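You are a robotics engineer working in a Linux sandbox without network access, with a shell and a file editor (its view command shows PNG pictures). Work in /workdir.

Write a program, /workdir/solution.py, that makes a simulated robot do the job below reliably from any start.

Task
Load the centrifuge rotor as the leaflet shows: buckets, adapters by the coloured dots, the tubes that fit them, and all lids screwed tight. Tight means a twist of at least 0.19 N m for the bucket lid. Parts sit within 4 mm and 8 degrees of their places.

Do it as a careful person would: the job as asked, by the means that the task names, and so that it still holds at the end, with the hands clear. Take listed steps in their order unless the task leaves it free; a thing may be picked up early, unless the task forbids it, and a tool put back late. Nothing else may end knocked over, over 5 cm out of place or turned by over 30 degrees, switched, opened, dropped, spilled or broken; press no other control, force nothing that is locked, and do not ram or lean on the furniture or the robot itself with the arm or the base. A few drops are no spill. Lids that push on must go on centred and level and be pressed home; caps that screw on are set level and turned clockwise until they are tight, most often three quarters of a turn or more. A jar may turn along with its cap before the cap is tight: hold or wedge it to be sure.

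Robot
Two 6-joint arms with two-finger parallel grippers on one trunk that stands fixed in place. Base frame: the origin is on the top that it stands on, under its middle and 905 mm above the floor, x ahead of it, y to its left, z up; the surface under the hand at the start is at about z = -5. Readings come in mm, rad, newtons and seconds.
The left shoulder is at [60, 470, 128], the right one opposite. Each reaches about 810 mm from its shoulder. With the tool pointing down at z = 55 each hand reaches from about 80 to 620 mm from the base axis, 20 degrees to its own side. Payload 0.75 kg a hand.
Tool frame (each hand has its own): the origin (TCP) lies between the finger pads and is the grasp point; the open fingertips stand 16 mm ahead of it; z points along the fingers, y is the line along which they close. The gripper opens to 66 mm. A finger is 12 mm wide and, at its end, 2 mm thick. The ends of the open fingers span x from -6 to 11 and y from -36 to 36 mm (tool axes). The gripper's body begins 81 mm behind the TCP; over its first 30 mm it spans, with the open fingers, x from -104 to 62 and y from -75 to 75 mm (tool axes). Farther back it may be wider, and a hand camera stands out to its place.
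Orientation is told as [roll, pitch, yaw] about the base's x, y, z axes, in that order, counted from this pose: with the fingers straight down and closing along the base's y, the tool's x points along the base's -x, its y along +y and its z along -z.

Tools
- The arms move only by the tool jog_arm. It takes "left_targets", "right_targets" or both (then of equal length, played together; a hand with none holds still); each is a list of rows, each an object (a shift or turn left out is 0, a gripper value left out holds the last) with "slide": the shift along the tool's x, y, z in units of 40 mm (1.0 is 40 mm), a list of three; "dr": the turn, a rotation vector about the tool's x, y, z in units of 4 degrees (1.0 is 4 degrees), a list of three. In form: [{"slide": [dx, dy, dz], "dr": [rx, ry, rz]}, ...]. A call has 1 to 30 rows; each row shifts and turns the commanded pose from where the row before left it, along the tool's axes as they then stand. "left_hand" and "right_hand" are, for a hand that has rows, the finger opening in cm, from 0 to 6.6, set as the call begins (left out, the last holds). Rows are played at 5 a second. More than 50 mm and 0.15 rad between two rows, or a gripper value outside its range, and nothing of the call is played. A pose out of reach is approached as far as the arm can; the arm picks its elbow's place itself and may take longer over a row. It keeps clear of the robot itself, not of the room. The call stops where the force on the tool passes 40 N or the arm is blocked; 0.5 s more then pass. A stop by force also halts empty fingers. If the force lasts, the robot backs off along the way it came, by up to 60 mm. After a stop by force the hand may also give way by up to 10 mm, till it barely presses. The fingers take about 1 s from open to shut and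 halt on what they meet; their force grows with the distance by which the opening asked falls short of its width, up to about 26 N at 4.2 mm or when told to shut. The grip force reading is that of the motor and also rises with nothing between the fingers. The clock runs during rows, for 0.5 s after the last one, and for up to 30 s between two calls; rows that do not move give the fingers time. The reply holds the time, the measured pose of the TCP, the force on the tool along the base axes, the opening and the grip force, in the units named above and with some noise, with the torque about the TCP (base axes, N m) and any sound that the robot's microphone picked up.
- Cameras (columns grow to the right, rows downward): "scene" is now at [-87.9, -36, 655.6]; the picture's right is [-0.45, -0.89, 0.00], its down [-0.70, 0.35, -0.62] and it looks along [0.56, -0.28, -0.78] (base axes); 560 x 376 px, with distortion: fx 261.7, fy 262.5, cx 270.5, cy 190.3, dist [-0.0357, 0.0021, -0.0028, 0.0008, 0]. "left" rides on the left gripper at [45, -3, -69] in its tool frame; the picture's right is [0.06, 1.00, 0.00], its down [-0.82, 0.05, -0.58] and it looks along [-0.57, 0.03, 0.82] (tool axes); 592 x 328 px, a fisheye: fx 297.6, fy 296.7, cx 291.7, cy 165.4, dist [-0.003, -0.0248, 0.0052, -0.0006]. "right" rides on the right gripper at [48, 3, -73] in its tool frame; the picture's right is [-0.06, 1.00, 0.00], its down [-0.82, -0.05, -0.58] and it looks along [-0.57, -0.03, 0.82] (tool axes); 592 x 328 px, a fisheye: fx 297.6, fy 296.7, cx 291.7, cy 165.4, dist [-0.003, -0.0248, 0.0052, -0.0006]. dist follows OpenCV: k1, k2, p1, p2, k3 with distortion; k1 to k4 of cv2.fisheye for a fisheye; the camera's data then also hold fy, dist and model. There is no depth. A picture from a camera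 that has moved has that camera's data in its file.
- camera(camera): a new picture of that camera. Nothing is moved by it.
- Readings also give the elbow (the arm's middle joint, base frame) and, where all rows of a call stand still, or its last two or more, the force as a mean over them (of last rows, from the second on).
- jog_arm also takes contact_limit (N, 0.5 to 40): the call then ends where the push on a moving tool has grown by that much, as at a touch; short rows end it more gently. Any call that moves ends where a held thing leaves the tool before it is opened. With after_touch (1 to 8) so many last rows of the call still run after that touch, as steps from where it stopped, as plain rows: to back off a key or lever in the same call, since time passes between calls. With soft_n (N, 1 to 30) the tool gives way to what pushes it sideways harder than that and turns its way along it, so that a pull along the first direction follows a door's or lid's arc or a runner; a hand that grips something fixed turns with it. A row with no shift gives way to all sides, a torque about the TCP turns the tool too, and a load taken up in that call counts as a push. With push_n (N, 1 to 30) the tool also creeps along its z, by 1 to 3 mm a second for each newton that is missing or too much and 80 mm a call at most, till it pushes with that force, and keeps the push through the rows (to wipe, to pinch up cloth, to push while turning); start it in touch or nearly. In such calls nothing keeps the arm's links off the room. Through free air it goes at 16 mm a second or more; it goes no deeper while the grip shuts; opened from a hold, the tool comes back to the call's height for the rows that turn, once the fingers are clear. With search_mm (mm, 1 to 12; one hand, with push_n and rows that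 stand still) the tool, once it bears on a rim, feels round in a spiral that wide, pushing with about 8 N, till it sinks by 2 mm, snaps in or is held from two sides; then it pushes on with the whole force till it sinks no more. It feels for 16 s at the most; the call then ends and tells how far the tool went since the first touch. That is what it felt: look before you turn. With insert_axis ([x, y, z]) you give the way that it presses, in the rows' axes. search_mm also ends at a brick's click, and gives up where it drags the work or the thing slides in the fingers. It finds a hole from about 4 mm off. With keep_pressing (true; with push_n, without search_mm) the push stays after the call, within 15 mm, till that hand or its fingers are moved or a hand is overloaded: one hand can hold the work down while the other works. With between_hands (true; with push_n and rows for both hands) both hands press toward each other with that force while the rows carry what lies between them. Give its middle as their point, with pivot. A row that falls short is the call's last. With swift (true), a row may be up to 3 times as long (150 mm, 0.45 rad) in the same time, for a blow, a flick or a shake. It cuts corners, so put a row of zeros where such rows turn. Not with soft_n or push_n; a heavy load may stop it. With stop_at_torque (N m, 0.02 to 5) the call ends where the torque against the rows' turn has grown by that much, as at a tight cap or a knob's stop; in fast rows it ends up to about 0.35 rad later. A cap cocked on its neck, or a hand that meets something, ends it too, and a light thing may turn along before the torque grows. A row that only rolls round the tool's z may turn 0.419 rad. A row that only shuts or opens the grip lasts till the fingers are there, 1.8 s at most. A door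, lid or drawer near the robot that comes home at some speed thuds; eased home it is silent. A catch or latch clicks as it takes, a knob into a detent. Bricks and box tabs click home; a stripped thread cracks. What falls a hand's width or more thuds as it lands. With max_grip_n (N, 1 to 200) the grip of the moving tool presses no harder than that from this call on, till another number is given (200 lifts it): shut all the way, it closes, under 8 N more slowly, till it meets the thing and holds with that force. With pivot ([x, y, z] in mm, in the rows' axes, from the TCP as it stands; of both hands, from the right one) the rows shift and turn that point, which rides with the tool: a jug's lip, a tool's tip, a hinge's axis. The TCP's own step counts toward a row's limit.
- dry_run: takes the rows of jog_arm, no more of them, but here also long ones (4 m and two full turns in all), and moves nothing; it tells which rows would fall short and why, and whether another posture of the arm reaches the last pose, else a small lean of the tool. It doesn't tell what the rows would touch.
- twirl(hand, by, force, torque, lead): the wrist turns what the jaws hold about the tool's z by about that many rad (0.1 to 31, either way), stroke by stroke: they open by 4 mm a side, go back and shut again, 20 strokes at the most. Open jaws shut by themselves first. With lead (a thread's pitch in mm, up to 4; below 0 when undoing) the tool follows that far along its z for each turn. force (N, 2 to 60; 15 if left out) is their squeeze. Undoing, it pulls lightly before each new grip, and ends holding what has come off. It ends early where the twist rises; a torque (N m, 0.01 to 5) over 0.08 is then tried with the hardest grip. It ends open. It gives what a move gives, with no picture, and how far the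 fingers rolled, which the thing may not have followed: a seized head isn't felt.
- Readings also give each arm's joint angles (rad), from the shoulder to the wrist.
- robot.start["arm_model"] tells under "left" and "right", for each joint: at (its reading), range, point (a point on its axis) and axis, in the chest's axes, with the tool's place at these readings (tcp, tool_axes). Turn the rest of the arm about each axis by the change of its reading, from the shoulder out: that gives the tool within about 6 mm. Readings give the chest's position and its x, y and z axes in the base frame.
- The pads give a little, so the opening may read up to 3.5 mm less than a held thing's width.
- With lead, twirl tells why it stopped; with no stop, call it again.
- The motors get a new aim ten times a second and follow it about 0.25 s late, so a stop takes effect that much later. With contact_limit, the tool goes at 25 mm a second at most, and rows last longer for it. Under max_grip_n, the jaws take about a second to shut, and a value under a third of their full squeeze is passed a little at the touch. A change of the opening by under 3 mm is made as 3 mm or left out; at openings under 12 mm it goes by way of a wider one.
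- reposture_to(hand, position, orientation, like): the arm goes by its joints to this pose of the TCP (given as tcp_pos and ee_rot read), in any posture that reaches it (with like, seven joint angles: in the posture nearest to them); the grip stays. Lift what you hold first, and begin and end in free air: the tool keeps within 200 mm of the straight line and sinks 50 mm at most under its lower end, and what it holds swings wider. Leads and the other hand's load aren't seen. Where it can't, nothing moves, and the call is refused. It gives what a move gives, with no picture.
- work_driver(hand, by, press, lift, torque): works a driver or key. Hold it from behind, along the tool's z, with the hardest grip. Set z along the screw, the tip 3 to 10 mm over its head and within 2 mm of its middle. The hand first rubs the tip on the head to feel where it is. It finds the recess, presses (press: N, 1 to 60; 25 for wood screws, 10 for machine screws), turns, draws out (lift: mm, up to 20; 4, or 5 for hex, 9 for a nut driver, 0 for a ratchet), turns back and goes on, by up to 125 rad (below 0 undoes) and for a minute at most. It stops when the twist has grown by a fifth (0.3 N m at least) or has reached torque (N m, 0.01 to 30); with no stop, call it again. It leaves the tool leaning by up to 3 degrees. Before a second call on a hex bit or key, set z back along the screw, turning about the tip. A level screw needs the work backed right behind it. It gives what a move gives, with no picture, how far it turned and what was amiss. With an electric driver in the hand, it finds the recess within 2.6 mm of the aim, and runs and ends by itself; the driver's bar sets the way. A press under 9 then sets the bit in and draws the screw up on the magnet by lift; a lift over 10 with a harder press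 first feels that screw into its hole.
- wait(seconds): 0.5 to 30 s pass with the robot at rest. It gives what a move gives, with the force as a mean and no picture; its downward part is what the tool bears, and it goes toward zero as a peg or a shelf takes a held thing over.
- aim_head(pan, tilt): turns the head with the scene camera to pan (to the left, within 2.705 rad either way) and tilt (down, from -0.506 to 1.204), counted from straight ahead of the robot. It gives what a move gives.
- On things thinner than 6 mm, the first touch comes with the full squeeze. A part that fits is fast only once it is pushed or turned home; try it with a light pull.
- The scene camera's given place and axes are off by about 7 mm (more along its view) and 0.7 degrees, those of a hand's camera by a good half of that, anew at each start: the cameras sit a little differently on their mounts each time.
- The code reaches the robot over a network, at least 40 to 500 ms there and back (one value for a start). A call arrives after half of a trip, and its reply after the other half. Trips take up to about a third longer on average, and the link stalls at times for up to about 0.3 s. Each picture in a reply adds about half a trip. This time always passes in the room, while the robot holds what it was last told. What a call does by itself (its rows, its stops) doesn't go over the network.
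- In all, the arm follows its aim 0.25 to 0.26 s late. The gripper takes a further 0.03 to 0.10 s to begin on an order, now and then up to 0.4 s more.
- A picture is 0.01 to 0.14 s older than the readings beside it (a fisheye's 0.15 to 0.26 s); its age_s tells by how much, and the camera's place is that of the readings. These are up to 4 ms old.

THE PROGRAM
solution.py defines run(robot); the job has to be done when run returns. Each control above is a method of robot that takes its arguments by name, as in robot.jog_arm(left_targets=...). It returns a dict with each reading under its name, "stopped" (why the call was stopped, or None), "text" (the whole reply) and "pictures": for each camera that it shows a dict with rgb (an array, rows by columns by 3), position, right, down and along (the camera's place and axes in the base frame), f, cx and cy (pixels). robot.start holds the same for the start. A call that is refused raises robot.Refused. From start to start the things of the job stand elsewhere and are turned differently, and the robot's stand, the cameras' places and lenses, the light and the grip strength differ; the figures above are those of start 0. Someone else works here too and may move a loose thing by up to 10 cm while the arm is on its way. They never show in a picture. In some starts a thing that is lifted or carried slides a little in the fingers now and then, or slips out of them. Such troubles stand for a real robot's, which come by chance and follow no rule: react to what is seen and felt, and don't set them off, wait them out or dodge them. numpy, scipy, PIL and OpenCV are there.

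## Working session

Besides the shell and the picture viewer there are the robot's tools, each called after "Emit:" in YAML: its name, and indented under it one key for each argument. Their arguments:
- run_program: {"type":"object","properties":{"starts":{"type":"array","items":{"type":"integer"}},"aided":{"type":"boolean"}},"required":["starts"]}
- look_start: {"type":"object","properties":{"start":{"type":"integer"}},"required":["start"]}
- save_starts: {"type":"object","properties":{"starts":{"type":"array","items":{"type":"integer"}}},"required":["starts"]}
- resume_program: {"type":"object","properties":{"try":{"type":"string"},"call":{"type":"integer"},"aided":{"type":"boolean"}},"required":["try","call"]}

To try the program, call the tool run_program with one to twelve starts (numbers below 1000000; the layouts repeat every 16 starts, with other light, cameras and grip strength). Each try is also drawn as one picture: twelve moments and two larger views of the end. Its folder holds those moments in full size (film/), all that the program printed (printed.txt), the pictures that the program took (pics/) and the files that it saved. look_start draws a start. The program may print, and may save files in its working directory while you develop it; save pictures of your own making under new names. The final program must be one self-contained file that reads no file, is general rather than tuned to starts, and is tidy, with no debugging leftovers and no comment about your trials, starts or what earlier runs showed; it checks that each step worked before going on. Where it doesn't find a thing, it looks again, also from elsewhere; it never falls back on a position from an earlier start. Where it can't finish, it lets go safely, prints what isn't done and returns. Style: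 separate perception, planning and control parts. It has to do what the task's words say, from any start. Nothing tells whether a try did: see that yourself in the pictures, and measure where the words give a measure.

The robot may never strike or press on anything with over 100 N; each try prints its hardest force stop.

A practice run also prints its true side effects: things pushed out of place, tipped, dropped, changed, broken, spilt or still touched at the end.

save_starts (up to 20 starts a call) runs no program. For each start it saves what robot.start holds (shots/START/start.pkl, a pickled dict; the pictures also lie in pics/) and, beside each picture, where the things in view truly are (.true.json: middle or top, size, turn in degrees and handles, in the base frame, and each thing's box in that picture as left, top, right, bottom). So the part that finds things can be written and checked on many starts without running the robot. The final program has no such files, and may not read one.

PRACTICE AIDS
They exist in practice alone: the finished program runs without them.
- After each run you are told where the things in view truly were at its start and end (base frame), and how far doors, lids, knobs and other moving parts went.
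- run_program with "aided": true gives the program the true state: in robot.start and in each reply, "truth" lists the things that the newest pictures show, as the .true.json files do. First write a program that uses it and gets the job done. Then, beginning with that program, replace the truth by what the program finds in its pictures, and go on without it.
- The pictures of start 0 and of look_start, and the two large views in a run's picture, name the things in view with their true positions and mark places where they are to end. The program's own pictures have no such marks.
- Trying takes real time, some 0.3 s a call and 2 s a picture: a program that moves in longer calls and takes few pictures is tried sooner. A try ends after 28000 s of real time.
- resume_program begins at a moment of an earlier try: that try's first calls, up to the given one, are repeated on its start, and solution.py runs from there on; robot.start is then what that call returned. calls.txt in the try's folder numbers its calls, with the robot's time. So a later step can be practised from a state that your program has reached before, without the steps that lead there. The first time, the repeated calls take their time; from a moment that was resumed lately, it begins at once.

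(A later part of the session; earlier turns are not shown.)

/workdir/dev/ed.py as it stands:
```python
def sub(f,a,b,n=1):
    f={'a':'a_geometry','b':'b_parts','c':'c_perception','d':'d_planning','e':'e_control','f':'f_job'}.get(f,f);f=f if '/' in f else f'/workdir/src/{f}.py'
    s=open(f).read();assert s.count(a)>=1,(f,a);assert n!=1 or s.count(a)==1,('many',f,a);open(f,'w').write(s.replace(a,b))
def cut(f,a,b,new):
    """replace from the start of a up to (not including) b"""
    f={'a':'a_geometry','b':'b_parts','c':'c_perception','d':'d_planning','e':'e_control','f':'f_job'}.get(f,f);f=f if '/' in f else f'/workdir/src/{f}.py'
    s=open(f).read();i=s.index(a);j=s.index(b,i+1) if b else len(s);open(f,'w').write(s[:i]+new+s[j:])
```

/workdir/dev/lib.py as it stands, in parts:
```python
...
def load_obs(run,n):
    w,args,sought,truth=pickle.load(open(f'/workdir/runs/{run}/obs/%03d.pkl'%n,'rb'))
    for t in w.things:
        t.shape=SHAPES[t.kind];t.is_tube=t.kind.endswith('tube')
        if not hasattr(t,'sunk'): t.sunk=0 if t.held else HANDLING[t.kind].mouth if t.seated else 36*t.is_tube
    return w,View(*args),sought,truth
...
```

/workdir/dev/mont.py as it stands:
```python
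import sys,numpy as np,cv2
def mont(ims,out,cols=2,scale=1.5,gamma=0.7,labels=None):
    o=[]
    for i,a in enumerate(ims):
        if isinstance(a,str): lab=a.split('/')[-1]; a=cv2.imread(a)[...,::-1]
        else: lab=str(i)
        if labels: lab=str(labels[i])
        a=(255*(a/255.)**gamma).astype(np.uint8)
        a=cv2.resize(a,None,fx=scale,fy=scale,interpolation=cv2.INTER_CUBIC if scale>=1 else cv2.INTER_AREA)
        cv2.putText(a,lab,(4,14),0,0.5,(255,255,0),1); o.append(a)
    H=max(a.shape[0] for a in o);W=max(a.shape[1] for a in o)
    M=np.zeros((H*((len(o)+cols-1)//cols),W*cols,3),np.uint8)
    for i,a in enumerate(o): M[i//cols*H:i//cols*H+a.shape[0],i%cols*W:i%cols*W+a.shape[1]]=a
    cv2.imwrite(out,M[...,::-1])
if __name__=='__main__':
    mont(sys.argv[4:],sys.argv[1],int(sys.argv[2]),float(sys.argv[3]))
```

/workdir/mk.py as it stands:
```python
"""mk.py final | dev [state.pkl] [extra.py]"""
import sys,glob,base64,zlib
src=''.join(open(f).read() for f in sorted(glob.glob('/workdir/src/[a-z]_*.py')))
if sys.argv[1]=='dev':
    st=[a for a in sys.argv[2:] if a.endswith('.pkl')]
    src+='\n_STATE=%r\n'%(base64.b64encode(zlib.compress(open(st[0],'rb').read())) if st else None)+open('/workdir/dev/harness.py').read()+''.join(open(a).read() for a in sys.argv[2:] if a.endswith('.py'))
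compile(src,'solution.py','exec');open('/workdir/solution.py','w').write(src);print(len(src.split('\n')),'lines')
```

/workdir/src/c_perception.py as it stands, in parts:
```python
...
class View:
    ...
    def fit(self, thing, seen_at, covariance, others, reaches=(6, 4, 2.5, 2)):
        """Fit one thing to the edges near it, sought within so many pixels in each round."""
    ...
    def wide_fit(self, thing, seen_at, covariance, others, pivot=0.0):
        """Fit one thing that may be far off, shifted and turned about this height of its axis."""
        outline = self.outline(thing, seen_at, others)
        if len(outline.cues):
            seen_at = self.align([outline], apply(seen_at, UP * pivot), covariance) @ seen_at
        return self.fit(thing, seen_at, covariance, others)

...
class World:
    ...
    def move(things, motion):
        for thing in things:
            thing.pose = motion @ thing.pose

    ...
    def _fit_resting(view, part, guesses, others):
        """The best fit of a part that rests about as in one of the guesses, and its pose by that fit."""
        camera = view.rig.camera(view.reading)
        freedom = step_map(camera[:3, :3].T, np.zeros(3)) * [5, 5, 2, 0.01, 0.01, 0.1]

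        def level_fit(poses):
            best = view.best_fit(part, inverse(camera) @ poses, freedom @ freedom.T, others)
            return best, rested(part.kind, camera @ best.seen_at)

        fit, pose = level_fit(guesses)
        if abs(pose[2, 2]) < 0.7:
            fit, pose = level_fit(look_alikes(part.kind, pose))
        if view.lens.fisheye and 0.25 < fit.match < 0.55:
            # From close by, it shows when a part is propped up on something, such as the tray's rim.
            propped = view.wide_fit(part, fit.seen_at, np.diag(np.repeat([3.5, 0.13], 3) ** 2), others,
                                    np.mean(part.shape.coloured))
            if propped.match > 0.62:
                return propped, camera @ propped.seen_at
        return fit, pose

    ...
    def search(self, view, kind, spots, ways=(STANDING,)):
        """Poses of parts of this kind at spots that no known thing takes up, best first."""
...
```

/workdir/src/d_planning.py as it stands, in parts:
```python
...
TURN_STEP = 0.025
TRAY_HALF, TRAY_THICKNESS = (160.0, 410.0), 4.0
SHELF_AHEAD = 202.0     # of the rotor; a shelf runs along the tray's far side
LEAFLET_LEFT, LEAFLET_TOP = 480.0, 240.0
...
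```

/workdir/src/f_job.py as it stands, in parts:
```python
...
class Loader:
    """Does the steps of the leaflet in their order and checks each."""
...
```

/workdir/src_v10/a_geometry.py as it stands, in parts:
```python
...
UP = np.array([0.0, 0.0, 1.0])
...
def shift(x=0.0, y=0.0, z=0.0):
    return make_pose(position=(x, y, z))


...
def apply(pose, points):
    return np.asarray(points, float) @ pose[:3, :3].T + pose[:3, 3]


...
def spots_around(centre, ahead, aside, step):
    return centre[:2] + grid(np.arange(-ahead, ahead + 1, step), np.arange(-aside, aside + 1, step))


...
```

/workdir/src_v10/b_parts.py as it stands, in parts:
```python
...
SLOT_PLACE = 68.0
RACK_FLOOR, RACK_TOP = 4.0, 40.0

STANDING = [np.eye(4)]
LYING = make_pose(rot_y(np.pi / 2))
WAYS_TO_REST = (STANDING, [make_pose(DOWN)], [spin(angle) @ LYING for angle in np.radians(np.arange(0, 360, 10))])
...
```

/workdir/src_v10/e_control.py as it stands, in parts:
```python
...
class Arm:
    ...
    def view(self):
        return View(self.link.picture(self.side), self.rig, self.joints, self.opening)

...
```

View /tmp/o.png

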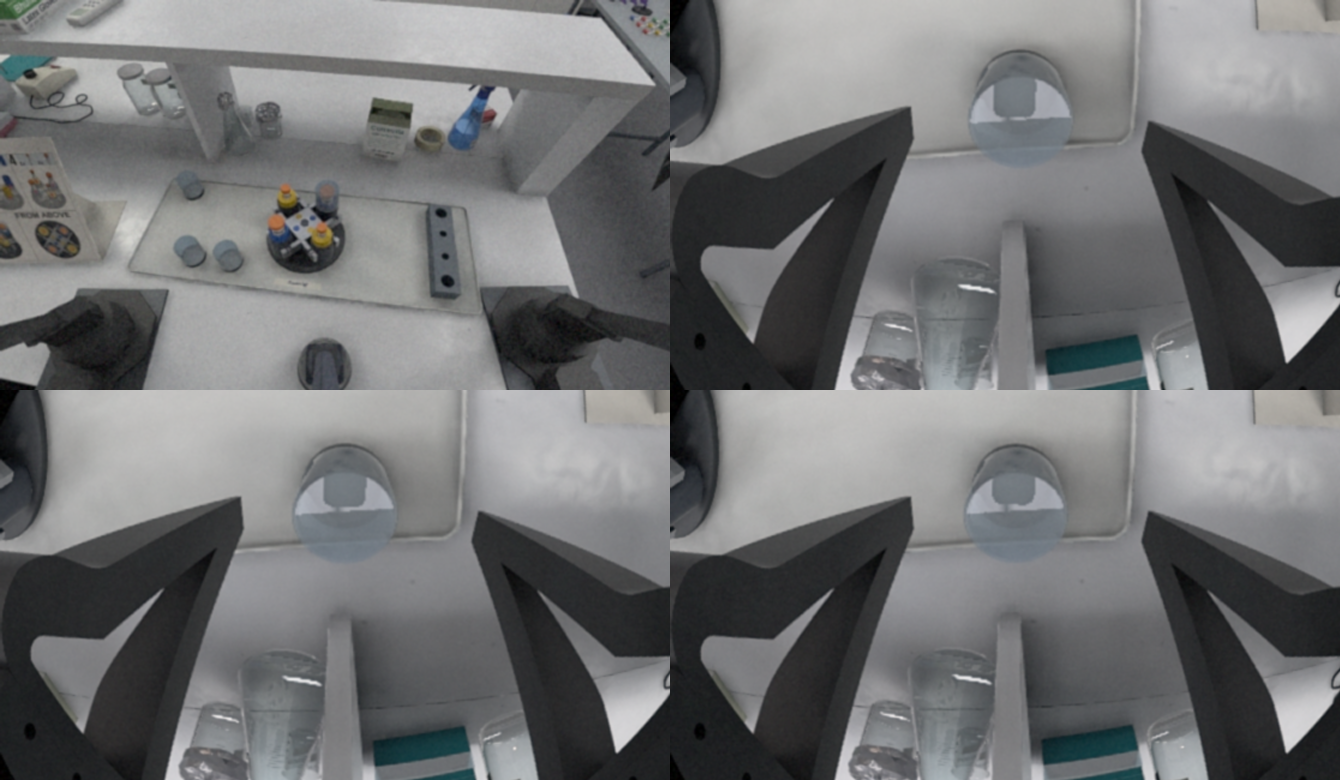

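```bash
cd /workdir && python3 - <<'E'
exec(open('dev/ed.py').read())
sub('c','''            propped = view.wide_fit(part, fit.seen_at, np.diag(np.repeat([3.5, 0.13], 3) ** 2), others,
                                    np.mean(part.shape.coloured))
            if propped.match > 0.62:
''','''            half = np.mean(part.shape.coloured)
            propped = view.wide_fit(part, fit.seen_at, np.diag(np.repeat([3.5, 0.13], 3) ** 2), others, half)
            raised = (apply(camera @ propped.seen_at, UP * half) - apply(pose, UP * half))[2]
            if propped.match > 0.62 and raised > -TRAY_THICKNESS:
''')
sub('d','TRAY_HALF, TRAY_THICKNESS = (160.0, 410.0), 4.0\n','')
sub('b','RACK_FLOOR, RACK_TOP = 4.0, 40.0\n','RACK_FLOOR, RACK_TOP = 4.0, 40.0\nTRAY_HALF, TRAY_THICKNESS = (160.0, 410.0), 4.0\n')
E
grep -H "search" runs/02[2-9]*/trace.txt runs/03*/trace.txt | awk '$2>20' | sed -E 's/trace.txt: +//; s/ +/ /g; s/runs\///' | cut -c1-130 | awk '/ax/' | head -70
```

```text
022_start3/436 obs 2 search lid [ 262.9 -250.7] [ 168.8 -133.7 27.2] ax [ 1. -0.1 0. ]
022_start3/439 obs 3 search lid [ 168.9 -133.7] [ 169.6 -134.2 31.3] ax [ 1. -0.1 -0.2]
023_start64/446 obs 146 search lid [245. -91.7] [210.2 -72.2 30.6] ax [-0. 0. 1.]
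023_start64/448 obs 147 search lid [210. -72.3] [210.6 -73.4 30.6] ax [ 0. -0. 1.]
023_start65/81 obs 40 search bucket [267.3 -85.8] [320.3 -51.8 39. ] ax [0. 0. 1.]
023_start65/83 obs 41 search bucket [320.4 -51.8] [319.8 -51.7 39. ] ax [-0. -0. 1.]
023_start66/441 obs 146 search lid [258.8 -47.1] [218.2 54.2 30.6] ax [ 0. -0. 1.]
023_start66/443 obs 147 search lid [218.4 53.6] [218.4 54.8 30.6] ax [-0. 0. 1.] [148. -63.6 27.3] ax [-1. -0.1 0.1] [289.1 195.9 
023_start72/472 obs 159 search lid [251.6 91.6] [263.3 114.2 30.6] ax [ 0. -0. 1.] [261.8 57.6 27.2] ax [1. 0.2 0. ]
023_start72/474 obs 160 search lid [263.3 114.3] [264.9 115. 30.6] ax [0. 0. 1.]
023_start73/56 obs 30 search bucket [244.2 6.8] [295.1 146.4 39. ] ax [0. 0. 1.]
023_start73/58 obs 31 search bucket [295.2 146.3] [293.2 145.7 39. ] ax [-0. 0. 1.] [227.4 48.9 29.8] ax [-1. -0.2 0.1]
023_start75/469 obs 149 search lid [262.8 -65.9] [400.4 28.8 30.6] ax [-0. 0. 1.]
023_start75/472 obs 150 search lid [386.2 28.6] [401.3 30.5 30.6] ax [-0. 0. 1.]
023_start77/82 obs 41 search bucket [ 239.8 -185. ] [ 251.1 -137.8 39. ] ax [-0. 0. -1.]
023_start77/84 obs 42 search bucket [ 251. -137.8] [ 250.3 -137.4 39. ] ax [-0. -0. 1.]
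023_start77/102 obs 53 search bucket [ 236.9 -177.9] [ 251. -137.9 39. ] ax [-0. 0. -1.]
023_start77/104 obs 54 search bucket [ 250.9 -137.9] [ 249.6 -138.5 39. ] ax [-0. 0. 1.]
023_start77/260 obs 108 search yellow adapter [ 284. -499.9] [ 276.5 -572. 45. ] ax [ 0. -0. 1.]
023_start77/262 obs 109 search yellow adapter [ 286.6 -575.4] [ 276.5 -570.7 45. ] ax [-0. -0. 1.]
024_start117/484 obs 162 search lid [251. 95.2] [242.9 128.7 30.6] ax [-0. -0. 1.]
024_start117/486 obs 163 search lid [242.9 128.6] [242.8 129.6 30.6] ax [-0. 0. 1.]
024_start90/160 obs 67 search bucket [232.3 101.8] [365.8 166.3 39. ] ax [0. 0. 1.]
024_start90/162 obs 68 search bucket [353.7 168.2] [364.7 166.1 39. ] ax [ 0. -0. 1.]
026_start118/264 obs 90 search yellow adapter [223.9 -15.9] [171.8 -26.3 45. ] ax [-0. -0. -1.]
026_start118/266 obs 91 search yellow adapter [171.8 -26.4] [172.9 -27.3 45. ] ax [ 0. -0. 1.]
026_start120/82 obs 40 search bucket [263.6 88.7] [341.2 111. 39. ] ax [0. 0. 1.]
026_start120/84 obs 41 search bucket [341.4 111. ] [339.3 110.9 39. ] ax [0. 0. 1.]
026_start120/505 obs 169 search lid [256.7 9.1] [209.2 38.3 30.6] ax [ 0. -0. 1.]
026_start120/507 obs 170 search lid [209. 38.1] [210.2 37.6 30.6] ax [ 0. -0. 1.] [ 146.3 -113. 27.2] ax [-1. -0. 0.]
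026_start133/56 obs 30 search bucket [251.2 98. ] [332.7 208.1 39. ] ax [0. 0. 1.]
026_start133/58 obs 31 search bucket [332.6 208.2] [334.4 205.6 39. ] ax [-0. 0. 1.]
026_start149/171 obs 75 search bucket [276.8 61.7] [394.8 210.9 39. ] ax [0. 0. 1.]
026_start149/173 obs 76 search bucket [381. 210.2] [393.8 210.3 39. ] ax [-0. 0. 1.]
031_start147/164 obs 67 search yellow adapter [ 315.3 -527.3] [ 313. -589.7 45. ] ax [ 0. -0. 1.]
031_start147/166 obs 68 search yellow adapter [ 315.5 -590.4] [ 313.1 -588.7 45. ] ax [-0. 0. 1.]
031_start151/468 obs 151 search lid [246.9 -44. ] [345.8 23.2 30.6] ax [-0. 0. 1.]
031_start151/471 obs 152 search lid [343. 23.] [345.4 23.1 30.6] ax [-0. 0. 1.]
032_start225/62 obs 34 search bucket [238.6 -76.7] [271.7 0.1 39. ] ax [0. 0. 1.]
032_start225/65 obs 35 search bucket [271.8 0.2] [270. 0.4 39. ] ax [-0. 0. 1.]
032_start227/62 obs 34 search bucket [ 270. -171.2] [296.3 -39. 39. ] ax [0. 0. 1.]
032_start227/64 obs 35 search bucket [296.2 -39.1] [296.2 -40.3 39. ] ax [-0. 0. 1.]
032_start232/219 obs 85 search bucket [245.8 0.8] [199.7 16.3 39. ] ax [0. 0. 1.]
032_start232/222 obs 86 search bucket [199.7 16.3] [200.6 15.8 39. ] ax [-0. 0. 1.]
032_start236/444 obs 143 search lid [249.1 -51. ] [191.3 75.1 30.6] ax [-0. -0. 1.]
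032_start236/447 obs 144 search lid [193.2 65.9] [197.5 75.4 30.6] ax [-0. 0. 1.] [220.3 186.7 27.2] ax [-0. 1. 0.] [292.2 198. 27
035_start0/80 obs 40 search bucket [ 272.9 -129.2] [ 399.2 -116.8 39. ] ax [ 0. -0. 1.]
035_start0/82 obs 41 search bucket [ 385.6 -117.9] [ 397.8 -117.2 39. ] ax [-0. 0. 1.]
035_start6/484 obs 155 search lid [303.1 241.2] [461.8 365.3 27.2] ax [0.8 0.6 0. ]
035_start6/486 obs 156 search lid [434.3 359.2] [459. 362.1 21.5] ax [-0.1 -0. -1. ]
035_start6/497 obs 162 search lid [316. 237.6] [457.9 363.4 30.6] ax [0. 0. 1.]
035_start6/499 obs 163 search lid [432.3 358. ] [458.9 362.2 22.8] ax [-0.1 0. -1. ]
035_start6/513 obs 170 search lid [316.6 238.7] [457.8 363.2 30.6] ax [0. 0. 1.]
035_start6/515 obs 171 search lid [432.3 357.9] [456.8 363.1 30.6] ax [-0. -0. 1.]
```

```bash
cd /workdir && python3 - <<'E'
exec(open('/workdir/dev/lib.py').read())
for r,n,c in (('022_start3',3,(169,-134)),('035_start6',156,(434,359)),('035_start6',163,(432,358)),('035_start6',171,(432,358))):
    w,v,sought,T=load_obs(r,n)
    for d in (0,1,2):
        print(r,n,[(apply(p,UP*30.6),p[:3,2]) for p in w.search(v,'lid',spots_around(np.array(c)+d,100,100,4),WAYS_TO_REST)])
E
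cat > dev/x_slid.py <<'E'

# practice only: the estimate has the load 14 mm higher in the fingers than it is, as after a slide in the carry
_tk=Loader.take
def _t(self,arm,move):
    r=_tk(self,arm,move)
    if r: move.part.pose=shift(z=14)@move.part.pose
    return r
Loader.take=_t
E
python3 mk.py dev dev/x_slid.py; rm -rf src_v11; cp -r src src_v11
```

```text
022_start3 3 [(array([ 169.57, -134.13,   31.5 ]), array([ 0.97, -0.13, -0.22]))]
022_start3 3 [(array([ 169.56, -134.12,   31.46]), array([ 0.97, -0.13, -0.22]))]
022_start3 3 [(array([ 169.55, -133.97,   31.7 ]), array([ 0.97, -0.13, -0.22]))]
035_start6 156 [(array([456.73, 363.31,  30.6 ]), array([-0., -0.,  1.]))]
035_start6 156 [(array([456.76, 363.04,  30.6 ]), array([ 0., -0.,  1.]))]
035_start6 156 [(array([456.54, 363.67,  30.6 ]), array([-0.,  0.,  1.]))]
035_start6 163 [(array([457.16, 363.7 ,  30.6 ]), array([-0.,  0.,  1.]))]
035_start6 163 [(array([457.2 , 363.81,  30.6 ]), array([-0.,  0.,  1.]))]
035_start6 163 [(array([457.13, 363.  ,  30.6 ]), array([ 0., -0.,  1.]))]
035_start6 171 [(array([456.67, 363.24,  30.6 ]), array([-0., -0.,  1.]))]
035_start6 171 [(array([456.75, 363.  ,  30.6 ]), array([-0., -0.,  1.]))]
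035_start6 171 [(array([456.76, 363.06,  30.6 ]), array([-0., -0.,  1.]))]
2319 lines
```

Emit:
run_program:
  starts: [1013,21,26,1,4,14]
  aided: true

```text
start 1013: the program ran to its end; ended at 1354 s after 603 calls; force stops 0; side effects: none; picture: runs/036_start1013/film.png
truly, at the start (base frame, mm): rotor bucket middle [332.0, -82.0, 43.0], turned 4.0 degrees; tube adapter middle [297.0, -420.0, 49.0], turned -86.0 degrees; wide culture tube middle [277.0, -592.0, 66.0], turned -86.0 degrees; rotor bucket middle [324.0, 18.0, 43.0], turned 4.0 degrees; tube adapter middle [387.0, -413.0, 49.0], turned -86.0 degrees; slim culture tube middle [339.0, -588.0, 66.0], turned -86.0 degrees; rotor bucket middle [422.0, -75.0, 43.0], turned 4.0 degrees; tube adapter middle [393.0, -493.0, 49.0], turned -86.0 degrees; wide culture tube middle [463.0, -578.0, 66.0], turned -86.0 degrees; rotor bucket middle [414.0, 25.0, 43.0], turned 4.0 degrees; tube adapter middle [303.0, -500.0, 49.0], turned -86.0 degrees; slim culture tube middle [401.0, -583.0, 66.0], turned -86.0 degrees; bucket lid middle [242.0, -88.0, 35.0], turned -86.0 degrees; bucket lid middle [235.0, 6.0, 35.0], turned -86.0 degrees; bucket lid middle [273.0, 104.0, 35.0], turned -86.0 degrees; bucket lid middle [363.0, 111.0, 35.0], turned -86.0 degrees
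truly, at the end (base frame, mm): rotor bucket middle [302.0, -302.0, 55.0], turned 48.0 degrees; tube adapter middle [399.0, -293.0, 65.0], turned -68.0 degrees; wide culture tube middle [399.0, -294.0, 84.0], turned -23.0 degrees; rotor bucket middle [390.0, -198.0, 55.0], turned 48.0 degrees; tube adapter middle [391.0, -197.0, 65.0], turned -71.0 degrees; slim culture tube middle [302.0, -302.0, 84.0], turned -25.0 degrees; rotor bucket middle [296.0, -205.0, 55.0], turned -42.0 degrees; tube adapter middle [296.0, -204.0, 65.0], turned -35.0 degrees; wide culture tube middle [296.0, -203.0, 84.0], turned 5.0 degrees; rotor bucket middle [399.0, -293.0, 55.0], turned -42.0 degrees; tube adapter middle [303.0, -302.0, 65.0], turned -53.0 degrees; slim culture tube middle [391.0, -197.0, 84.0], turned -38.0 degrees; bucket lid middle [296.0, -205.0, 116.0], turned 157.0 degrees; bucket lid middle [399.0, -293.0, 116.0], turned 136.0 degrees; bucket lid middle [302.0, -302.0, 116.0], turned 138.0 degrees; bucket lid middle [390.0, -198.0, 116.0], turned 121.0 degrees
62 DROP bucket from [334.7 -76.2  78.8] hand x [-0.5 -0.9]
62 the right arm stopped: stopped in row 7 (right hand): the he
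179 DROP yellow adapter from [ 389.3 -407.2   45.1] hand x [-1.  -0.3]
179 the right arm stopped: stopped in row 6 (right hand): the he
223 DROP blue adapter from [ 299.2 -413.6   45. ] hand x [-1.  -0.3]
223 the right arm stopped: stopped in row 6 (right hand): the he
The rotor is loaded and all four lids are tight.
calls 603 wall 1791

start 21: the program ran to its end; ended at 1250 s after 621 calls; force stops 0; side effects: none; picture: runs/036_start21/film.png
truly, at the start (base frame, mm): rotor bucket middle [317.0, 118.0, 38.0], turned 4.0 degrees; tube adapter middle [282.0, -221.0, 44.0], turned -86.0 degrees; wide culture tube middle [262.0, -393.0, 60.0], turned -86.0 degrees; rotor bucket middle [309.0, 218.0, 38.0], turned 4.0 degrees; tube adapter middle [372.0, -214.0, 44.0], turned -86.0 degrees; slim culture tube middle [324.0, -388.0, 60.0], turned -86.0 degrees; rotor bucket middle [407.0, 125.0, 38.0], turned 4.0 degrees; tube adapter middle [378.0, -294.0, 44.0], turned -86.0 degrees; wide culture tube middle [448.0, -379.0, 60.0], turned -86.0 degrees; rotor bucket middle [399.0, 224.0, 38.0], turned 4.0 degrees; tube adapter middle [288.0, -301.0, 44.0], turned -86.0 degrees; slim culture tube middle [386.0, -383.0, 60.0], turned -86.0 degrees; bucket lid middle [227.0, 111.0, 30.0], turned -86.0 degrees; bucket lid middle [220.0, 206.0, 30.0], turned -86.0 degrees; bucket lid middle [258.0, 304.0, 30.0], turned -86.0 degrees; bucket lid middle [348.0, 311.0, 30.0], turned -86.0 degrees
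truly, at the end (base frame, mm): rotor bucket middle [374.0, 1.0, 50.0], turned 49.0 degrees; tube adapter middle [383.0, -95.0, 60.0], turned -86.0 degrees; wide culture tube middle [383.0, -94.0, 78.0], turned 34.0 degrees; rotor bucket middle [287.0, -103.0, 50.0], turned -132.0 degrees; tube adapter middle [374.0, 2.0, 60.0], turned -68.0 degrees; slim culture tube middle [288.0, -104.0, 78.0], turned -38.0 degrees; rotor bucket middle [383.0, -94.0, 50.0], turned -42.0 degrees; tube adapter middle [278.0, -7.0, 60.0], turned -53.0 degrees; wide culture tube middle [278.0, -7.0, 78.0], turned -37.0 degrees; rotor bucket middle [278.0, -8.0, 50.0], turned -42.0 degrees; tube adapter middle [287.0, -103.0, 60.0], turned -54.0 degrees; slim culture tube middle [373.0, 2.0, 78.0], turned -38.0 degrees; bucket lid middle [374.0, 1.0, 111.0], turned 124.0 degrees; bucket lid middle [278.0, -8.0, 111.0], turned 152.0 degrees; bucket lid middle [383.0, -94.0, 111.0], turned -71.0 degrees; bucket lid middle [287.0, -103.0, 111.0], turned -91.0 degrees
The rotor is loaded and all four lids are tight.
calls 621 wall 1693

start 26: the program ran to its end; ended at 1222 s after 636 calls; force stops 0; side effects: none; picture: runs/036_start26/film.png
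truly, at the start (base frame, mm): rotor bucket middle [295.0, 200.0, 39.0], turned -9.0 degrees; tube adapter middle [183.0, -122.0, 45.0], turned -99.0 degrees; wide culture tube middle [124.0, -284.0, 61.0], turned -99.0 degrees; rotor bucket middle [311.0, 298.0, 39.0], turned -9.0 degrees; tube adapter middle [272.0, -136.0, 45.0], turned -99.0 degrees; slim culture tube middle [185.0, -294.0, 61.0], turned -99.0 degrees; rotor bucket middle [384.0, 185.0, 39.0], turned -9.0 degrees; tube adapter middle [260.0, -215.0, 45.0], turned -99.0 degrees; wide culture tube middle [308.0, -314.0, 61.0], turned -99.0 degrees; rotor bucket middle [400.0, 284.0, 39.0], turned -9.0 degrees; tube adapter middle [171.0, -201.0, 45.0], turned -99.0 degrees; slim culture tube middle [246.0, -304.0, 61.0], turned -99.0 degrees; bucket lid middle [207.0, 214.0, 31.0], turned -99.0 degrees; bucket lid middle [221.0, 308.0, 31.0], turned -99.0 degrees; bucket lid middle [281.0, 394.0, 31.0], turned -99.0 degrees; bucket lid middle [370.0, 380.0, 31.0], turned -99.0 degrees
truly, at the end (base frame, mm): rotor bucket middle [310.0, -24.0, 51.0], turned -55.0 degrees; tube adapter middle [227.0, 85.0, 61.0], turned -106.0 degrees; wide culture tube middle [310.0, -23.0, 79.0], turned -77.0 degrees; rotor bucket middle [324.0, 71.0, 51.0], turned 35.0 degrees; tube adapter middle [214.0, -8.0, 61.0], turned -94.0 degrees; slim culture tube middle [214.0, -8.0, 79.0], turned -95.0 degrees; rotor bucket middle [214.0, -8.0, 51.0], turned 35.0 degrees; tube adapter middle [310.0, -23.0, 61.0], turned -79.0 degrees; wide culture tube middle [227.0, 84.0, 79.0], turned -65.0 degrees; rotor bucket middle [228.0, 85.0, 51.0], turned -55.0 degrees; tube adapter middle [324.0, 72.0, 61.0],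 turned -36.0 degrees; slim culture tube middle [325.0, 72.0, 79.0], turned -76.0 degrees; bucket lid middle [228.0, 85.0, 112.0], turned 151.0 degrees; bucket lid middle [310.0, -24.0, 112.0], turned 94.0 degrees; bucket lid middle [324.0, 71.0, 112.0], turned 138.0 degrees; bucket lid middle [214.0, -8.0, 112.0], turned 123.0 degrees
The rotor is loaded and all four lids are tight.
calls 636 wall 1673

start 1: the program ran to its end; ended at 1567 s after 708 calls; force stops 1, the hardest at 40 N; side effects: none; picture: runs/036_start1/film.png
truly, at the start (base frame, mm): rotor bucket middle [293.0, -26.0, 33.0], turned 8.0 degrees; tube adapter middle [282.0, -367.0, 39.0], turned -82.0 degrees; wide culture tube middle [273.0, -539.0, 56.0], turned -82.0 degrees; rotor bucket middle [279.0, 73.0, 33.0], turned 8.0 degrees; tube adapter middle [371.0, -354.0, 39.0], turned -82.0 degrees; slim culture tube middle [335.0, -531.0, 56.0], turned -82.0 degrees; rotor bucket middle [382.0, -14.0, 33.0], turned 8.0 degrees; tube adapter middle [382.0, -433.0, 39.0], turned -82.0 degrees; wide culture tube middle [458.0, -513.0, 56.0], turned -82.0 degrees; rotor bucket middle [368.0, 85.0, 33.0], turned 8.0 degrees; tube adapter middle [293.0, -446.0, 39.0], turned -82.0 degrees; slim culture tube middle [396.0, -522.0, 56.0], turned -82.0 degrees; bucket lid middle [204.0, -39.0, 25.0], turned -82.0 degrees; bucket lid middle [191.0, 55.0, 25.0], turned -82.0 degrees; bucket lid middle [222.0, 155.0, 25.0], turned -82.0 degrees; bucket lid middle [311.0, 168.0, 25.0], turned -82.0 degrees
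truly, at the end (base frame, mm): rotor bucket middle [279.0, -249.0, 45.0], turned 52.0 degrees; tube adapter middle [372.0, -235.0, 55.0], turned -37.0 degrees; wide culture tube middle [264.0, -152.0, 74.0], turned -15.0 degrees; rotor bucket middle [265.0, -152.0, 45.0], turned -38.0 degrees; tube adapter middle [279.0, -249.0, 55.0], turned -60.0 degrees; slim culture tube middle [279.0, -250.0, 74.0], turned -36.0 degrees; rotor bucket middle [358.0, -139.0, 45.0], turned 52.0 degrees; tube adapter middle [264.0, -152.0, 55.0], turned -29.0 degrees; wide culture tube middle [372.0, -235.0, 74.0], turned 2.0 degrees; rotor bucket middle [372.0, -236.0, 45.0], turned -38.0 degrees; tube adapter middle [358.0, -139.0, 55.0], turned -29.0 degrees; slim culture tube middle [358.0, -140.0, 74.0], turned -17.0 degrees; bucket lid middle [358.0, -139.0, 106.0], turned 151.0 degrees; bucket lid middle [372.0, -236.0, 106.0], turned 166.0 degrees; bucket lid middle [279.0, -249.0, 106.0], turned 141.0 degrees; bucket lid middle [265.0, -152.0, 106.0], turned 136.0 degrees
249 DROP blue adapter from [ 285.6 -365.    44.9] hand x [-0.9 -0.5]
249 the right arm stopped: stopped in row 6 (right hand): the he
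283 the right arm stopped: stopped in row 5 (right hand): the fo
The rotor is loaded and all four lids are tight.
calls 708 wall 2067

start 4: the program ran to its end; ended at 1272 s after 562 calls; force stops 0; side effects: none; picture: runs/036_start4/film.png
truly, at the start (base frame, mm): rotor bucket middle [314.0, -111.0, 38.0], turned 11.0 degrees; tube adapter middle [322.0, -451.0, 44.0], turned -79.0 degrees; wide culture tube middle [323.0, -624.0, 60.0], turned -79.0 degrees; rotor bucket middle [294.0, -13.0, 38.0], turned 11.0 degrees; tube adapter middle [410.0, -433.0, 44.0], turned -79.0 degrees; slim culture tube middle [384.0, -612.0, 60.0], turned -79.0 degrees; rotor bucket middle [402.0, -93.0, 38.0], turned 11.0 degrees; tube adapter middle [426.0, -512.0, 44.0], turned -79.0 degrees; wide culture tube middle [506.0, -587.0, 60.0], turned -79.0 degrees; rotor bucket middle [382.0, 5.0, 38.0], turned 11.0 degrees; tube adapter middle [338.0, -530.0, 44.0], turned -79.0 degrees; slim culture tube middle [445.0, -600.0, 60.0], turned -79.0 degrees; bucket lid middle [226.0, -129.0, 30.0], turned -79.0 degrees; bucket lid middle [207.0, -36.0, 30.0], turned -79.0 degrees; bucket lid middle [232.0, 66.0, 30.0], turned -79.0 degrees; bucket lid middle [320.0, 84.0, 30.0], turned -79.0 degrees
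truly, at the end (base frame, mm): rotor bucket middle [313.0, -334.0, 50.0], turned 56.0 degrees; tube adapter middle [294.0, -237.0, 60.0], turned -37.0 degrees; wide culture tube middle [295.0, -237.0, 78.0], turned -9.0 degrees; rotor bucket middle [387.0, -220.0, 50.0], turned 56.0 degrees; tube adapter middle [313.0, -334.0, 60.0], turned -53.0 degrees; slim culture tube middle [313.0, -335.0, 78.0], turned -23.0 degrees; rotor bucket middle [407.0, -313.0, 50.0], turned -34.0 degrees; tube adapter middle [407.0, -314.0, 60.0], turned -52.0 degrees; wide culture tube middle [408.0, -314.0, 78.0], turned -22.0 degrees; rotor bucket middle [293.0, -238.0, 50.0], turned -35.0 degrees; tube adapter middle [387.0, -220.0, 60.0], turned -21.0 degrees; slim culture tube middle [386.0, -220.0, 78.0], turned -21.0 degrees; bucket lid middle [313.0, -334.0, 111.0], turned 160.0 degrees; bucket lid middle [387.0, -220.0, 111.0], turned 145.0 degrees; bucket lid middle [407.0, -313.0, 111.0], turned 149.0 degrees; bucket lid middle [293.0, -238.0, 111.0], turned -77.0 degrees
506 the lid does not come over its place
The rotor is loaded and all four lids are tight.
calls 562 wall 1680

start 14: the program ran to its end; ended at 1379 s after 618 calls; force stops 0; side effects: none; picture: runs/036_start14/film.png
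truly, at the start (base frame, mm): rotor bucket middle [302.0, -75.0, 42.0], turned 3.0 degrees; tube adapter middle [258.0, -412.0, 48.0], turned -87.0 degrees; wide culture tube middle [234.0, -584.0, 64.0], turned -87.0 degrees; rotor bucket middle [297.0, 25.0, 42.0], turned 3.0 degrees; tube adapter middle [348.0, -408.0, 48.0], turned -87.0 degrees; slim culture tube middle [296.0, -581.0, 64.0], turned -87.0 degrees; rotor bucket middle [392.0, -70.0, 42.0], turned 3.0 degrees; tube adapter middle [352.0, -488.0, 48.0], turned -87.0 degrees; wide culture tube middle [420.0, -574.0, 64.0], turned -87.0 degrees; rotor bucket middle [387.0, 30.0, 42.0], turned 3.0 degrees; tube adapter middle [262.0, -492.0, 48.0], turned -87.0 degrees; slim culture tube middle [358.0, -577.0, 64.0], turned -87.0 degrees; bucket lid middle [212.0, -79.0, 34.0], turned -87.0 degrees; bucket lid middle [207.0, 16.0, 34.0], turned -87.0 degrees; bucket lid middle [247.0, 113.0, 34.0], turned -87.0 degrees; bucket lid middle [337.0, 117.0, 34.0], turned -87.0 degrees
truly, at the end (base frame, mm): rotor bucket middle [267.0, -294.0, 54.0], turned 47.0 degrees; tube adapter middle [363.0, -288.0, 64.0], turned -70.0 degrees; wide culture tube middle [261.0, -197.0, 82.0], turned -10.0 degrees; rotor bucket middle [262.0, -197.0, 54.0], turned -43.0 degrees; tube adapter middle [267.0, -294.0, 64.0], turned -70.0 degrees; slim culture tube middle [359.0, -192.0, 82.0], turned -10.0 degrees; rotor bucket middle [358.0, -193.0, 54.0], turned 47.0 degrees; tube adapter middle [262.0, -197.0, 64.0], turned -39.0 degrees; wide culture tube middle [363.0, -288.0, 82.0], turned -9.0 degrees; rotor bucket middle [363.0, -288.0, 54.0], turned -43.0 degrees; tube adapter middle [358.0, -193.0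, 64.0], turned -40.0 degrees; slim culture tube middle [267.0, -294.0, 82.0], turned -45.0 degrees; bucket lid middle [358.0, -193.0, 115.0], turned 148.0 degrees; bucket lid middle [363.0, -288.0, 115.0], turned 149.0 degrees; bucket lid middle [267.0, -294.0, 115.0], turned 133.0 degrees; bucket lid middle [262.0, -197.0, 115.0], turned 129.0 degrees
The rotor is loaded and all four lids are tight.
calls 618 wall 1826
```

```bash
cd /workdir; for d in runs/036_*; do echo $d $(grep -E "> check|> straighten|SETBACK|> find" $d/trace.txt | sed -E 's/ +/ /g; s/> //; s/SETBACK.*/SETBACK/' | tr '\n' ','); done; awk '$1>=272 && $1<=288' runs/036_start1/trace.txt | cut -c1-200; echo ...; awk '$1>=484 && $1<=507' runs/036_start4/trace.txt | cut -c1-200
```

```text
runs/036_start1 249 SETBACK, 252 find_again blue adapter, 252 find_on_bench blue adapter, 262 check, 265 check, 268 check, 283 SETBACK, 291 check, 294 check, 297 check,
runs/036_start1013 62 SETBACK, 65 find_again bucket, 65 find_on_bench bucket, 179 SETBACK, 182 find_again yellow adapter, 182 find_on_bench yellow adapter, 192 check, 223 SETBACK, 226 find_again blue adapter, 226 find_on_bench blue adapter,
runs/036_start14
runs/036_start21
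runs/036_start26
runs/036_start4 506 SETBACK, 514 check, 518 check,
 272      go r 16 [ 310.1 -405.8   86.7] err [1.8 1.1 0.5] [ 0.1 -0.3 -0.1] q6 88 F [1.4 0.5 7.4] Tz -0.06 w 55.0
 273      obs 107 bl 0.82 bl* 0.74 wi 0.55 sl 0.87 sl 0.91 sag [ 0.1 -0.2 -0.2]
 273          blue adapter moved [ 1.3  0.2 -3.3] [-2.  -1.2 -1.1] at [ 295.1 -383.7   21.8] est-true [4.4 0.8 5.4] tilt 90.5/90 yaw -148
 274      go r 5 [ 311.3 -409.5   52.4] err [-0.6  2.  -0.5] [0.  0.3 0.2] q6 94 F [0.4 0.7 5.5] Tz 0.07 w 55.0
 275      obs 108 bl 0.67 bl* 0.65 sl 0.68 sl 0.77 sag [ 0.1 -0.2  0. ]
 275          blue adapter moved [-0.1  0.2  0.1] [-0.3 -0.2  0.1] at [ 295.  -383.5   21.9] est-true [4.4 1.  5.8] tilt 90.1/90 yaw -148
 276      go r 5 [ 314.7 -417.4   29.6] err [-0.2 -1.1 -1.5] [0.1 0.1 0.2] q6 96 F [1.8 1.8 6.7] Tz -0.04 w 55.0
 278      go r 4 [ 312.9 -418.2   51.7] err [-2.1 -0.6 -2.7] [-0.1  0.5 -0.3] q6 94 F [ -0.3  -0.7 -11.8] Tz 0.04 w 41.2 foot 44.3 est-true [3.6 1.1 6.1] tilt 90.3/90 yaw -150
 279      obs 109 bl* 0.62 sl 0.84 sl 0.85 sag [ 0.  -0.2  0. ]
 279          blue adapter moved [ 0.3  0.1 -0. ] [0.1 0.1 0.1] at [ 292.7 -384.2   44.3] est-true [4.  1.2 5.9] tilt 90.5/90 yaw -150
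 279    > set_down
 280      go r 19 [ 251.1 -340.7   38.2] err [0.6 1.1 0.8] [ 0.2 -0.1  0.3] q6 132 F [-0.7  1.6  7.1] Tz -0.09 w 41.2 foot 44.4 est-true [ 0.9  0.1 19.3] tilt 90.1/90 yaw -147
 281      obs 110 ro 0.81 bl* 0.01 sag [-0.2 -0.1 -0.2]
 281          blue adapter moved [-0.3  0.  -0.2] [-0.  0.  0.] at [ 228.1 -308.2   44.2] est-true [ 0.6  0.1 19.1] tilt 90.1/90 yaw -147
 282      go r 3 [ 250.  -341.9   28.4] err [-0.6 -0.1  5.1] [ 0.2 -0.5 -0.1] q6 136 F [-9.7 -5.  24.5] Tz 0.05 w 41.2 foot 34.5 est-true [ 0.6 -0.2 18.6] tilt 89.9/90 yaw -147
 283      STOPPED row 5 (  the force on the tool passed its limit at 40 N (t
 283      go r 3 [ 252.8 -340.2   23.1] err [2.3 1.5 8.8] [ 0.8 -1.5  0. ] q6 139 F [-2.7  0.3  4.1] Tz -0.00 w 40.7 foot 29.2 est-true [ 1.4  0.4 13.3] tilt 89.9/90 yaw -147
 283      SETBACK the right arm stopped: stopped in row 5 (right hand): the force on the tool passed its limit at 40 N (the readings are from after the stop); the commanded pose is now the measured on
 283  > recover
 283    > set_down
 284      go r 17 [ 252.1 -338.3   38.8] err [1.6 3.5 1.5] [ 0.2 -0.4 -0.2] q6 133 F [0.9 1.5 6.9] Tz -0.06 w 40.6 foot 44.9 est-true [ 1.8  0.4 13.9] tilt 90.0/90 yaw -148
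 285      obs 111 ro 0.88 bl* 0.59 sag [-0.1 -0.  -0.1]
 285          blue adapter moved [ 2.9  0.1 -7.3] [ 0.5  0.2 -0.1] at [ 232.5 -305.5   37.6] est-true [4.6 0.4 6.2] tilt 90.5/90 yaw -148
 286      go r 2 [ 247.6 -341.8   30.6] err [-0.2 -0.1 -0.4] [0.2 0.2 0.1] q6 135 F [1.2 1.2 7.1] Tz -0.07 w 40.6 foot 29.2 est-true [ 4.  -0.1  6. ] tilt 90.3/90 yaw -147
 287      go r 2 [ 247.  -341.8   23.1] err [-0.8 -0.1  1. ] [0.3 0.2 0.1] q6 137 F [-1.7 -0.1  9.6] Tz -0.08 w 40.6 foot 21.7 est-true [ 4.4 -0.1  5.4] tilt 90.3/90 yaw -147
...
 484      obs 153 li* 0.71 sag [0. 0. 0.]
 484          lid moved [-1.2 -1.  -0. ] [ 0.  0. -0.] at [181.7 -18.6  -0. ] est-true [-4.3 -0.6  0.6] tilt 0.0/0 yaw -91
 485      go r 4 [181.  -18.7  87.1] err [-0.7 -0.1 -0.1] [ 0.1 -0.2  0.2] q6 3 F [0.2 2.9 6.2] Tz -0.01 w 66.1
 486      obs 154 li* 0.74 sag [ 0. -0. -0.]
 486          lid moved [-0.1  0.2  0. ] [ 0. -0. -0.] at [181.6 -18.4  -0. ] est-true [-4.4 -0.4  0.6] tilt 0.0/0 yaw -91
 487      go r 7 [182.3 -18.   52.9] err [ 0.7  0.4 -0.2] [-0.1  0.  -0.3] q6 3 F [0.6 2.6 5.4] Tz -0.04 w 66.1
 489      go r 4 [183.3 -18.4  78.4] err [ 1.  -0.5  0.6] [-0.3 -0.  -0. ] q6 3 F [ 0.1 -2.  -7.9] Tz 0.03 w 55.1 foot 25.6 est-true [-3.8 -0.1  1.2] tilt 0.3/0 yaw -91
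 490      obs 155 li* 0.67 sag [0. 0. 0.]
 490          lid moved [-0.2  0.4 -0.1] [0.1 0.1 0. ] at [183.  -18.8  25.5] est-true [-4.   0.2  1.1] tilt 0.1/0 yaw -91
 490    > insert
 491      go r 16 [ 290.3 -240.   191. ] err [ 1.7 -1.1 -1.4] [-0.3 -0.1  0.1] q6 -82 F [1.4 1.6 5.9] Tz -0.03 w 55.1 foot 152.0 est-true [-3.6  0.6 15.6] tilt 0.3/0 yaw -35
 492      obs 156 ro 1.00 li* 0.32 li 0.46 sag [ 0.4 -0.   0.2]
 492          lid moved [ 0.9 -1.1 -3. ] [-0.1  0.7 -0. ] at [ 291.4 -241.7  149. ] est-true [-2.2 -0.5 12.6] tilt 0.7/0 yaw -35
 493      go r 4 [ 287.2 -238.   173. ] err [-0.1 -0.1  0.3] [-0.   0.1  0.1] q6 -82 F [4.3 3.9 4.2] Tz 0.01 w 55.1 foot 130.8 est-true [-2.7 -0.5 12.4] tilt 0.1/1 yaw -35
 494      go r 4 [ 286.8 -238.4  154. ] err [-0.5 -0.5 -0.2] [-0.1  0.1 -0.2] q6 -81 F [-0.1 -0.6  4.3] Tz 0.01 w 55.1 foot 111.8 est-true [-2.1 -0.8 12.4] tilt 0.2/1 yaw -35
 494      > line_up
 495        go r 2 [ 287.4 -237.8  144.5] err [ 0.   0.1 -0.2] [-0.2  0.2 -0. ] q6 -81 F [1.5 0.9 5.2] Tz -0.02 w 55.1 foot 102.3 est-true [-2.6 -0.3 12.9] tilt 0.3/0 yaw -35
 496        obs 157 ro 0.99 li* 0.26 li 0.32 sag [ 0.3 -0.1  0.1]
 496            lid moved [-0.1 -0.1 -0.1] [-0.  0.  0.] at [ 288.2 -239.5  102.1] est-true [-2.7 -0.4 12.7] tilt 0.4/0 yaw -35
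 497        go r 2 [ 286.6 -238.4  155. ] err [-0.6 -0.6  0.8] [ 0.1 -0.2 -0. ] q6 -81 F [ 1.1  1.5 -7.2] Tz 0.02 w 55.1 foot 112.8 est-true [-3.2 -0.8 12.4] tilt 0.3/1 yaw -35
 498        go r 3 [ 286.8 -237.4  144.4] err [-0.4  0.4 -0.3] [ 0.4 -0.2 -0.3] q6 -81 F [1.  0.7 5.3] Tz -0.00 w 55.1 foot 102.1 est-true [-3.  -0.8 12.7] tilt 0.5/1 yaw -35
 499        obs 158 ro 0.98 li* 0.26 li 0.38 sag [ 0.1 -0.3 -0.1]
 499            lid moved [-0.2 -0.2 -0.2] [-0.  0. -0.] at [ 287.9 -238.8  101.9] est-true [-3.2 -1.  12.5] tilt 0.4/1 yaw -35
 500        go r 2 [ 287.2 -238.1  154. ] err [ 0.1 -0.4 -0.2] [-0.2  0.3 -0.3] q6 -81 F [ 0.1  0.2 -9. ] Tz -0.01 w 55.1 foot 111.8 est-true [-2.7 -1.7 12.4] tilt 0.4/1 yaw -35
 501        go r 2 [ 287.4 -237.1  144.7] err [0.3 0.6 0. ] [0.  0.  0.2] q6 -81 F [0.7 0.8 5.6] Tz -0.01 w 55.1 foot 102.5 est-true [-2.4 -1.6 12.1] tilt 0.0/1 yaw -34
 502        obs 159 ro 0.98 li* 0.23 li 0.34 sag [ 0.3 -0.1  0.2]
 502            lid moved [0.2 0.2 0.4] [ 0. -0.  0.] at [ 288.7 -238.4  102.9] est-true [-2.3 -1.4 12.5] tilt 0.0/1 yaw -34
 503        go r 2 [ 286.6 -237.8  153.5] err [-0.4 -0.  -0.7] [ 0.1 -0.2 -0.2] q6 -81 F [ 0.5 -0.2 -9.4] Tz -0.00 w 55.1 foot 111.3 est-true [-2.2 -1.2 12.9] tilt 0.2/1 yaw -35
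 504        go r 2 [ 286.8 -237.5  145. ] err [-0.3  0.3  0.3] [0.1 0.  0.2] q6 -82 F [-0.4  2.   6. ] Tz -0.05 w 55.1 foot 102.8 est-true [-3.1 -0.9 12.4] tilt 0.1/1 yaw -34
 505        obs 160 ro 0.98 li* 0.24 li 0.39 sag [ 0.3 -0.1  0.2]
 505            lid moved [ 0.1 -0.  -0. ] [-0.  0.  0.] at [ 288.  -238.9  102.8] est-true [-3.  -0.9 12.4] tilt 0.1/1 yaw -34
 506        go r 2 [ 287.  -238.3  154.7] err [ 0.1 -0.5  0.5] [-0.3 -0.  -0. ] q6 -81 F [ 0.5  1.  -9.2] Tz -0.03 w 55.1 foot 112.5 est-true [-2.8 -0.8 12.1] tilt 0.3/1 yaw -35
 506        SETBACK the lid does not come over its place
 506  > recover
 506    > set_down
 507      go r 23 [ 217.1 -193.    64.7] err [-1.8  0.6  0.5] [ 0.2  0.2 -0.3] q6 -85 F [2.  1.4 5.9] Tz -0.05 w 55.1 foot 22.5 est-true [-2.4 -1.  12.1] tilt 0.3/1 yaw -16
```

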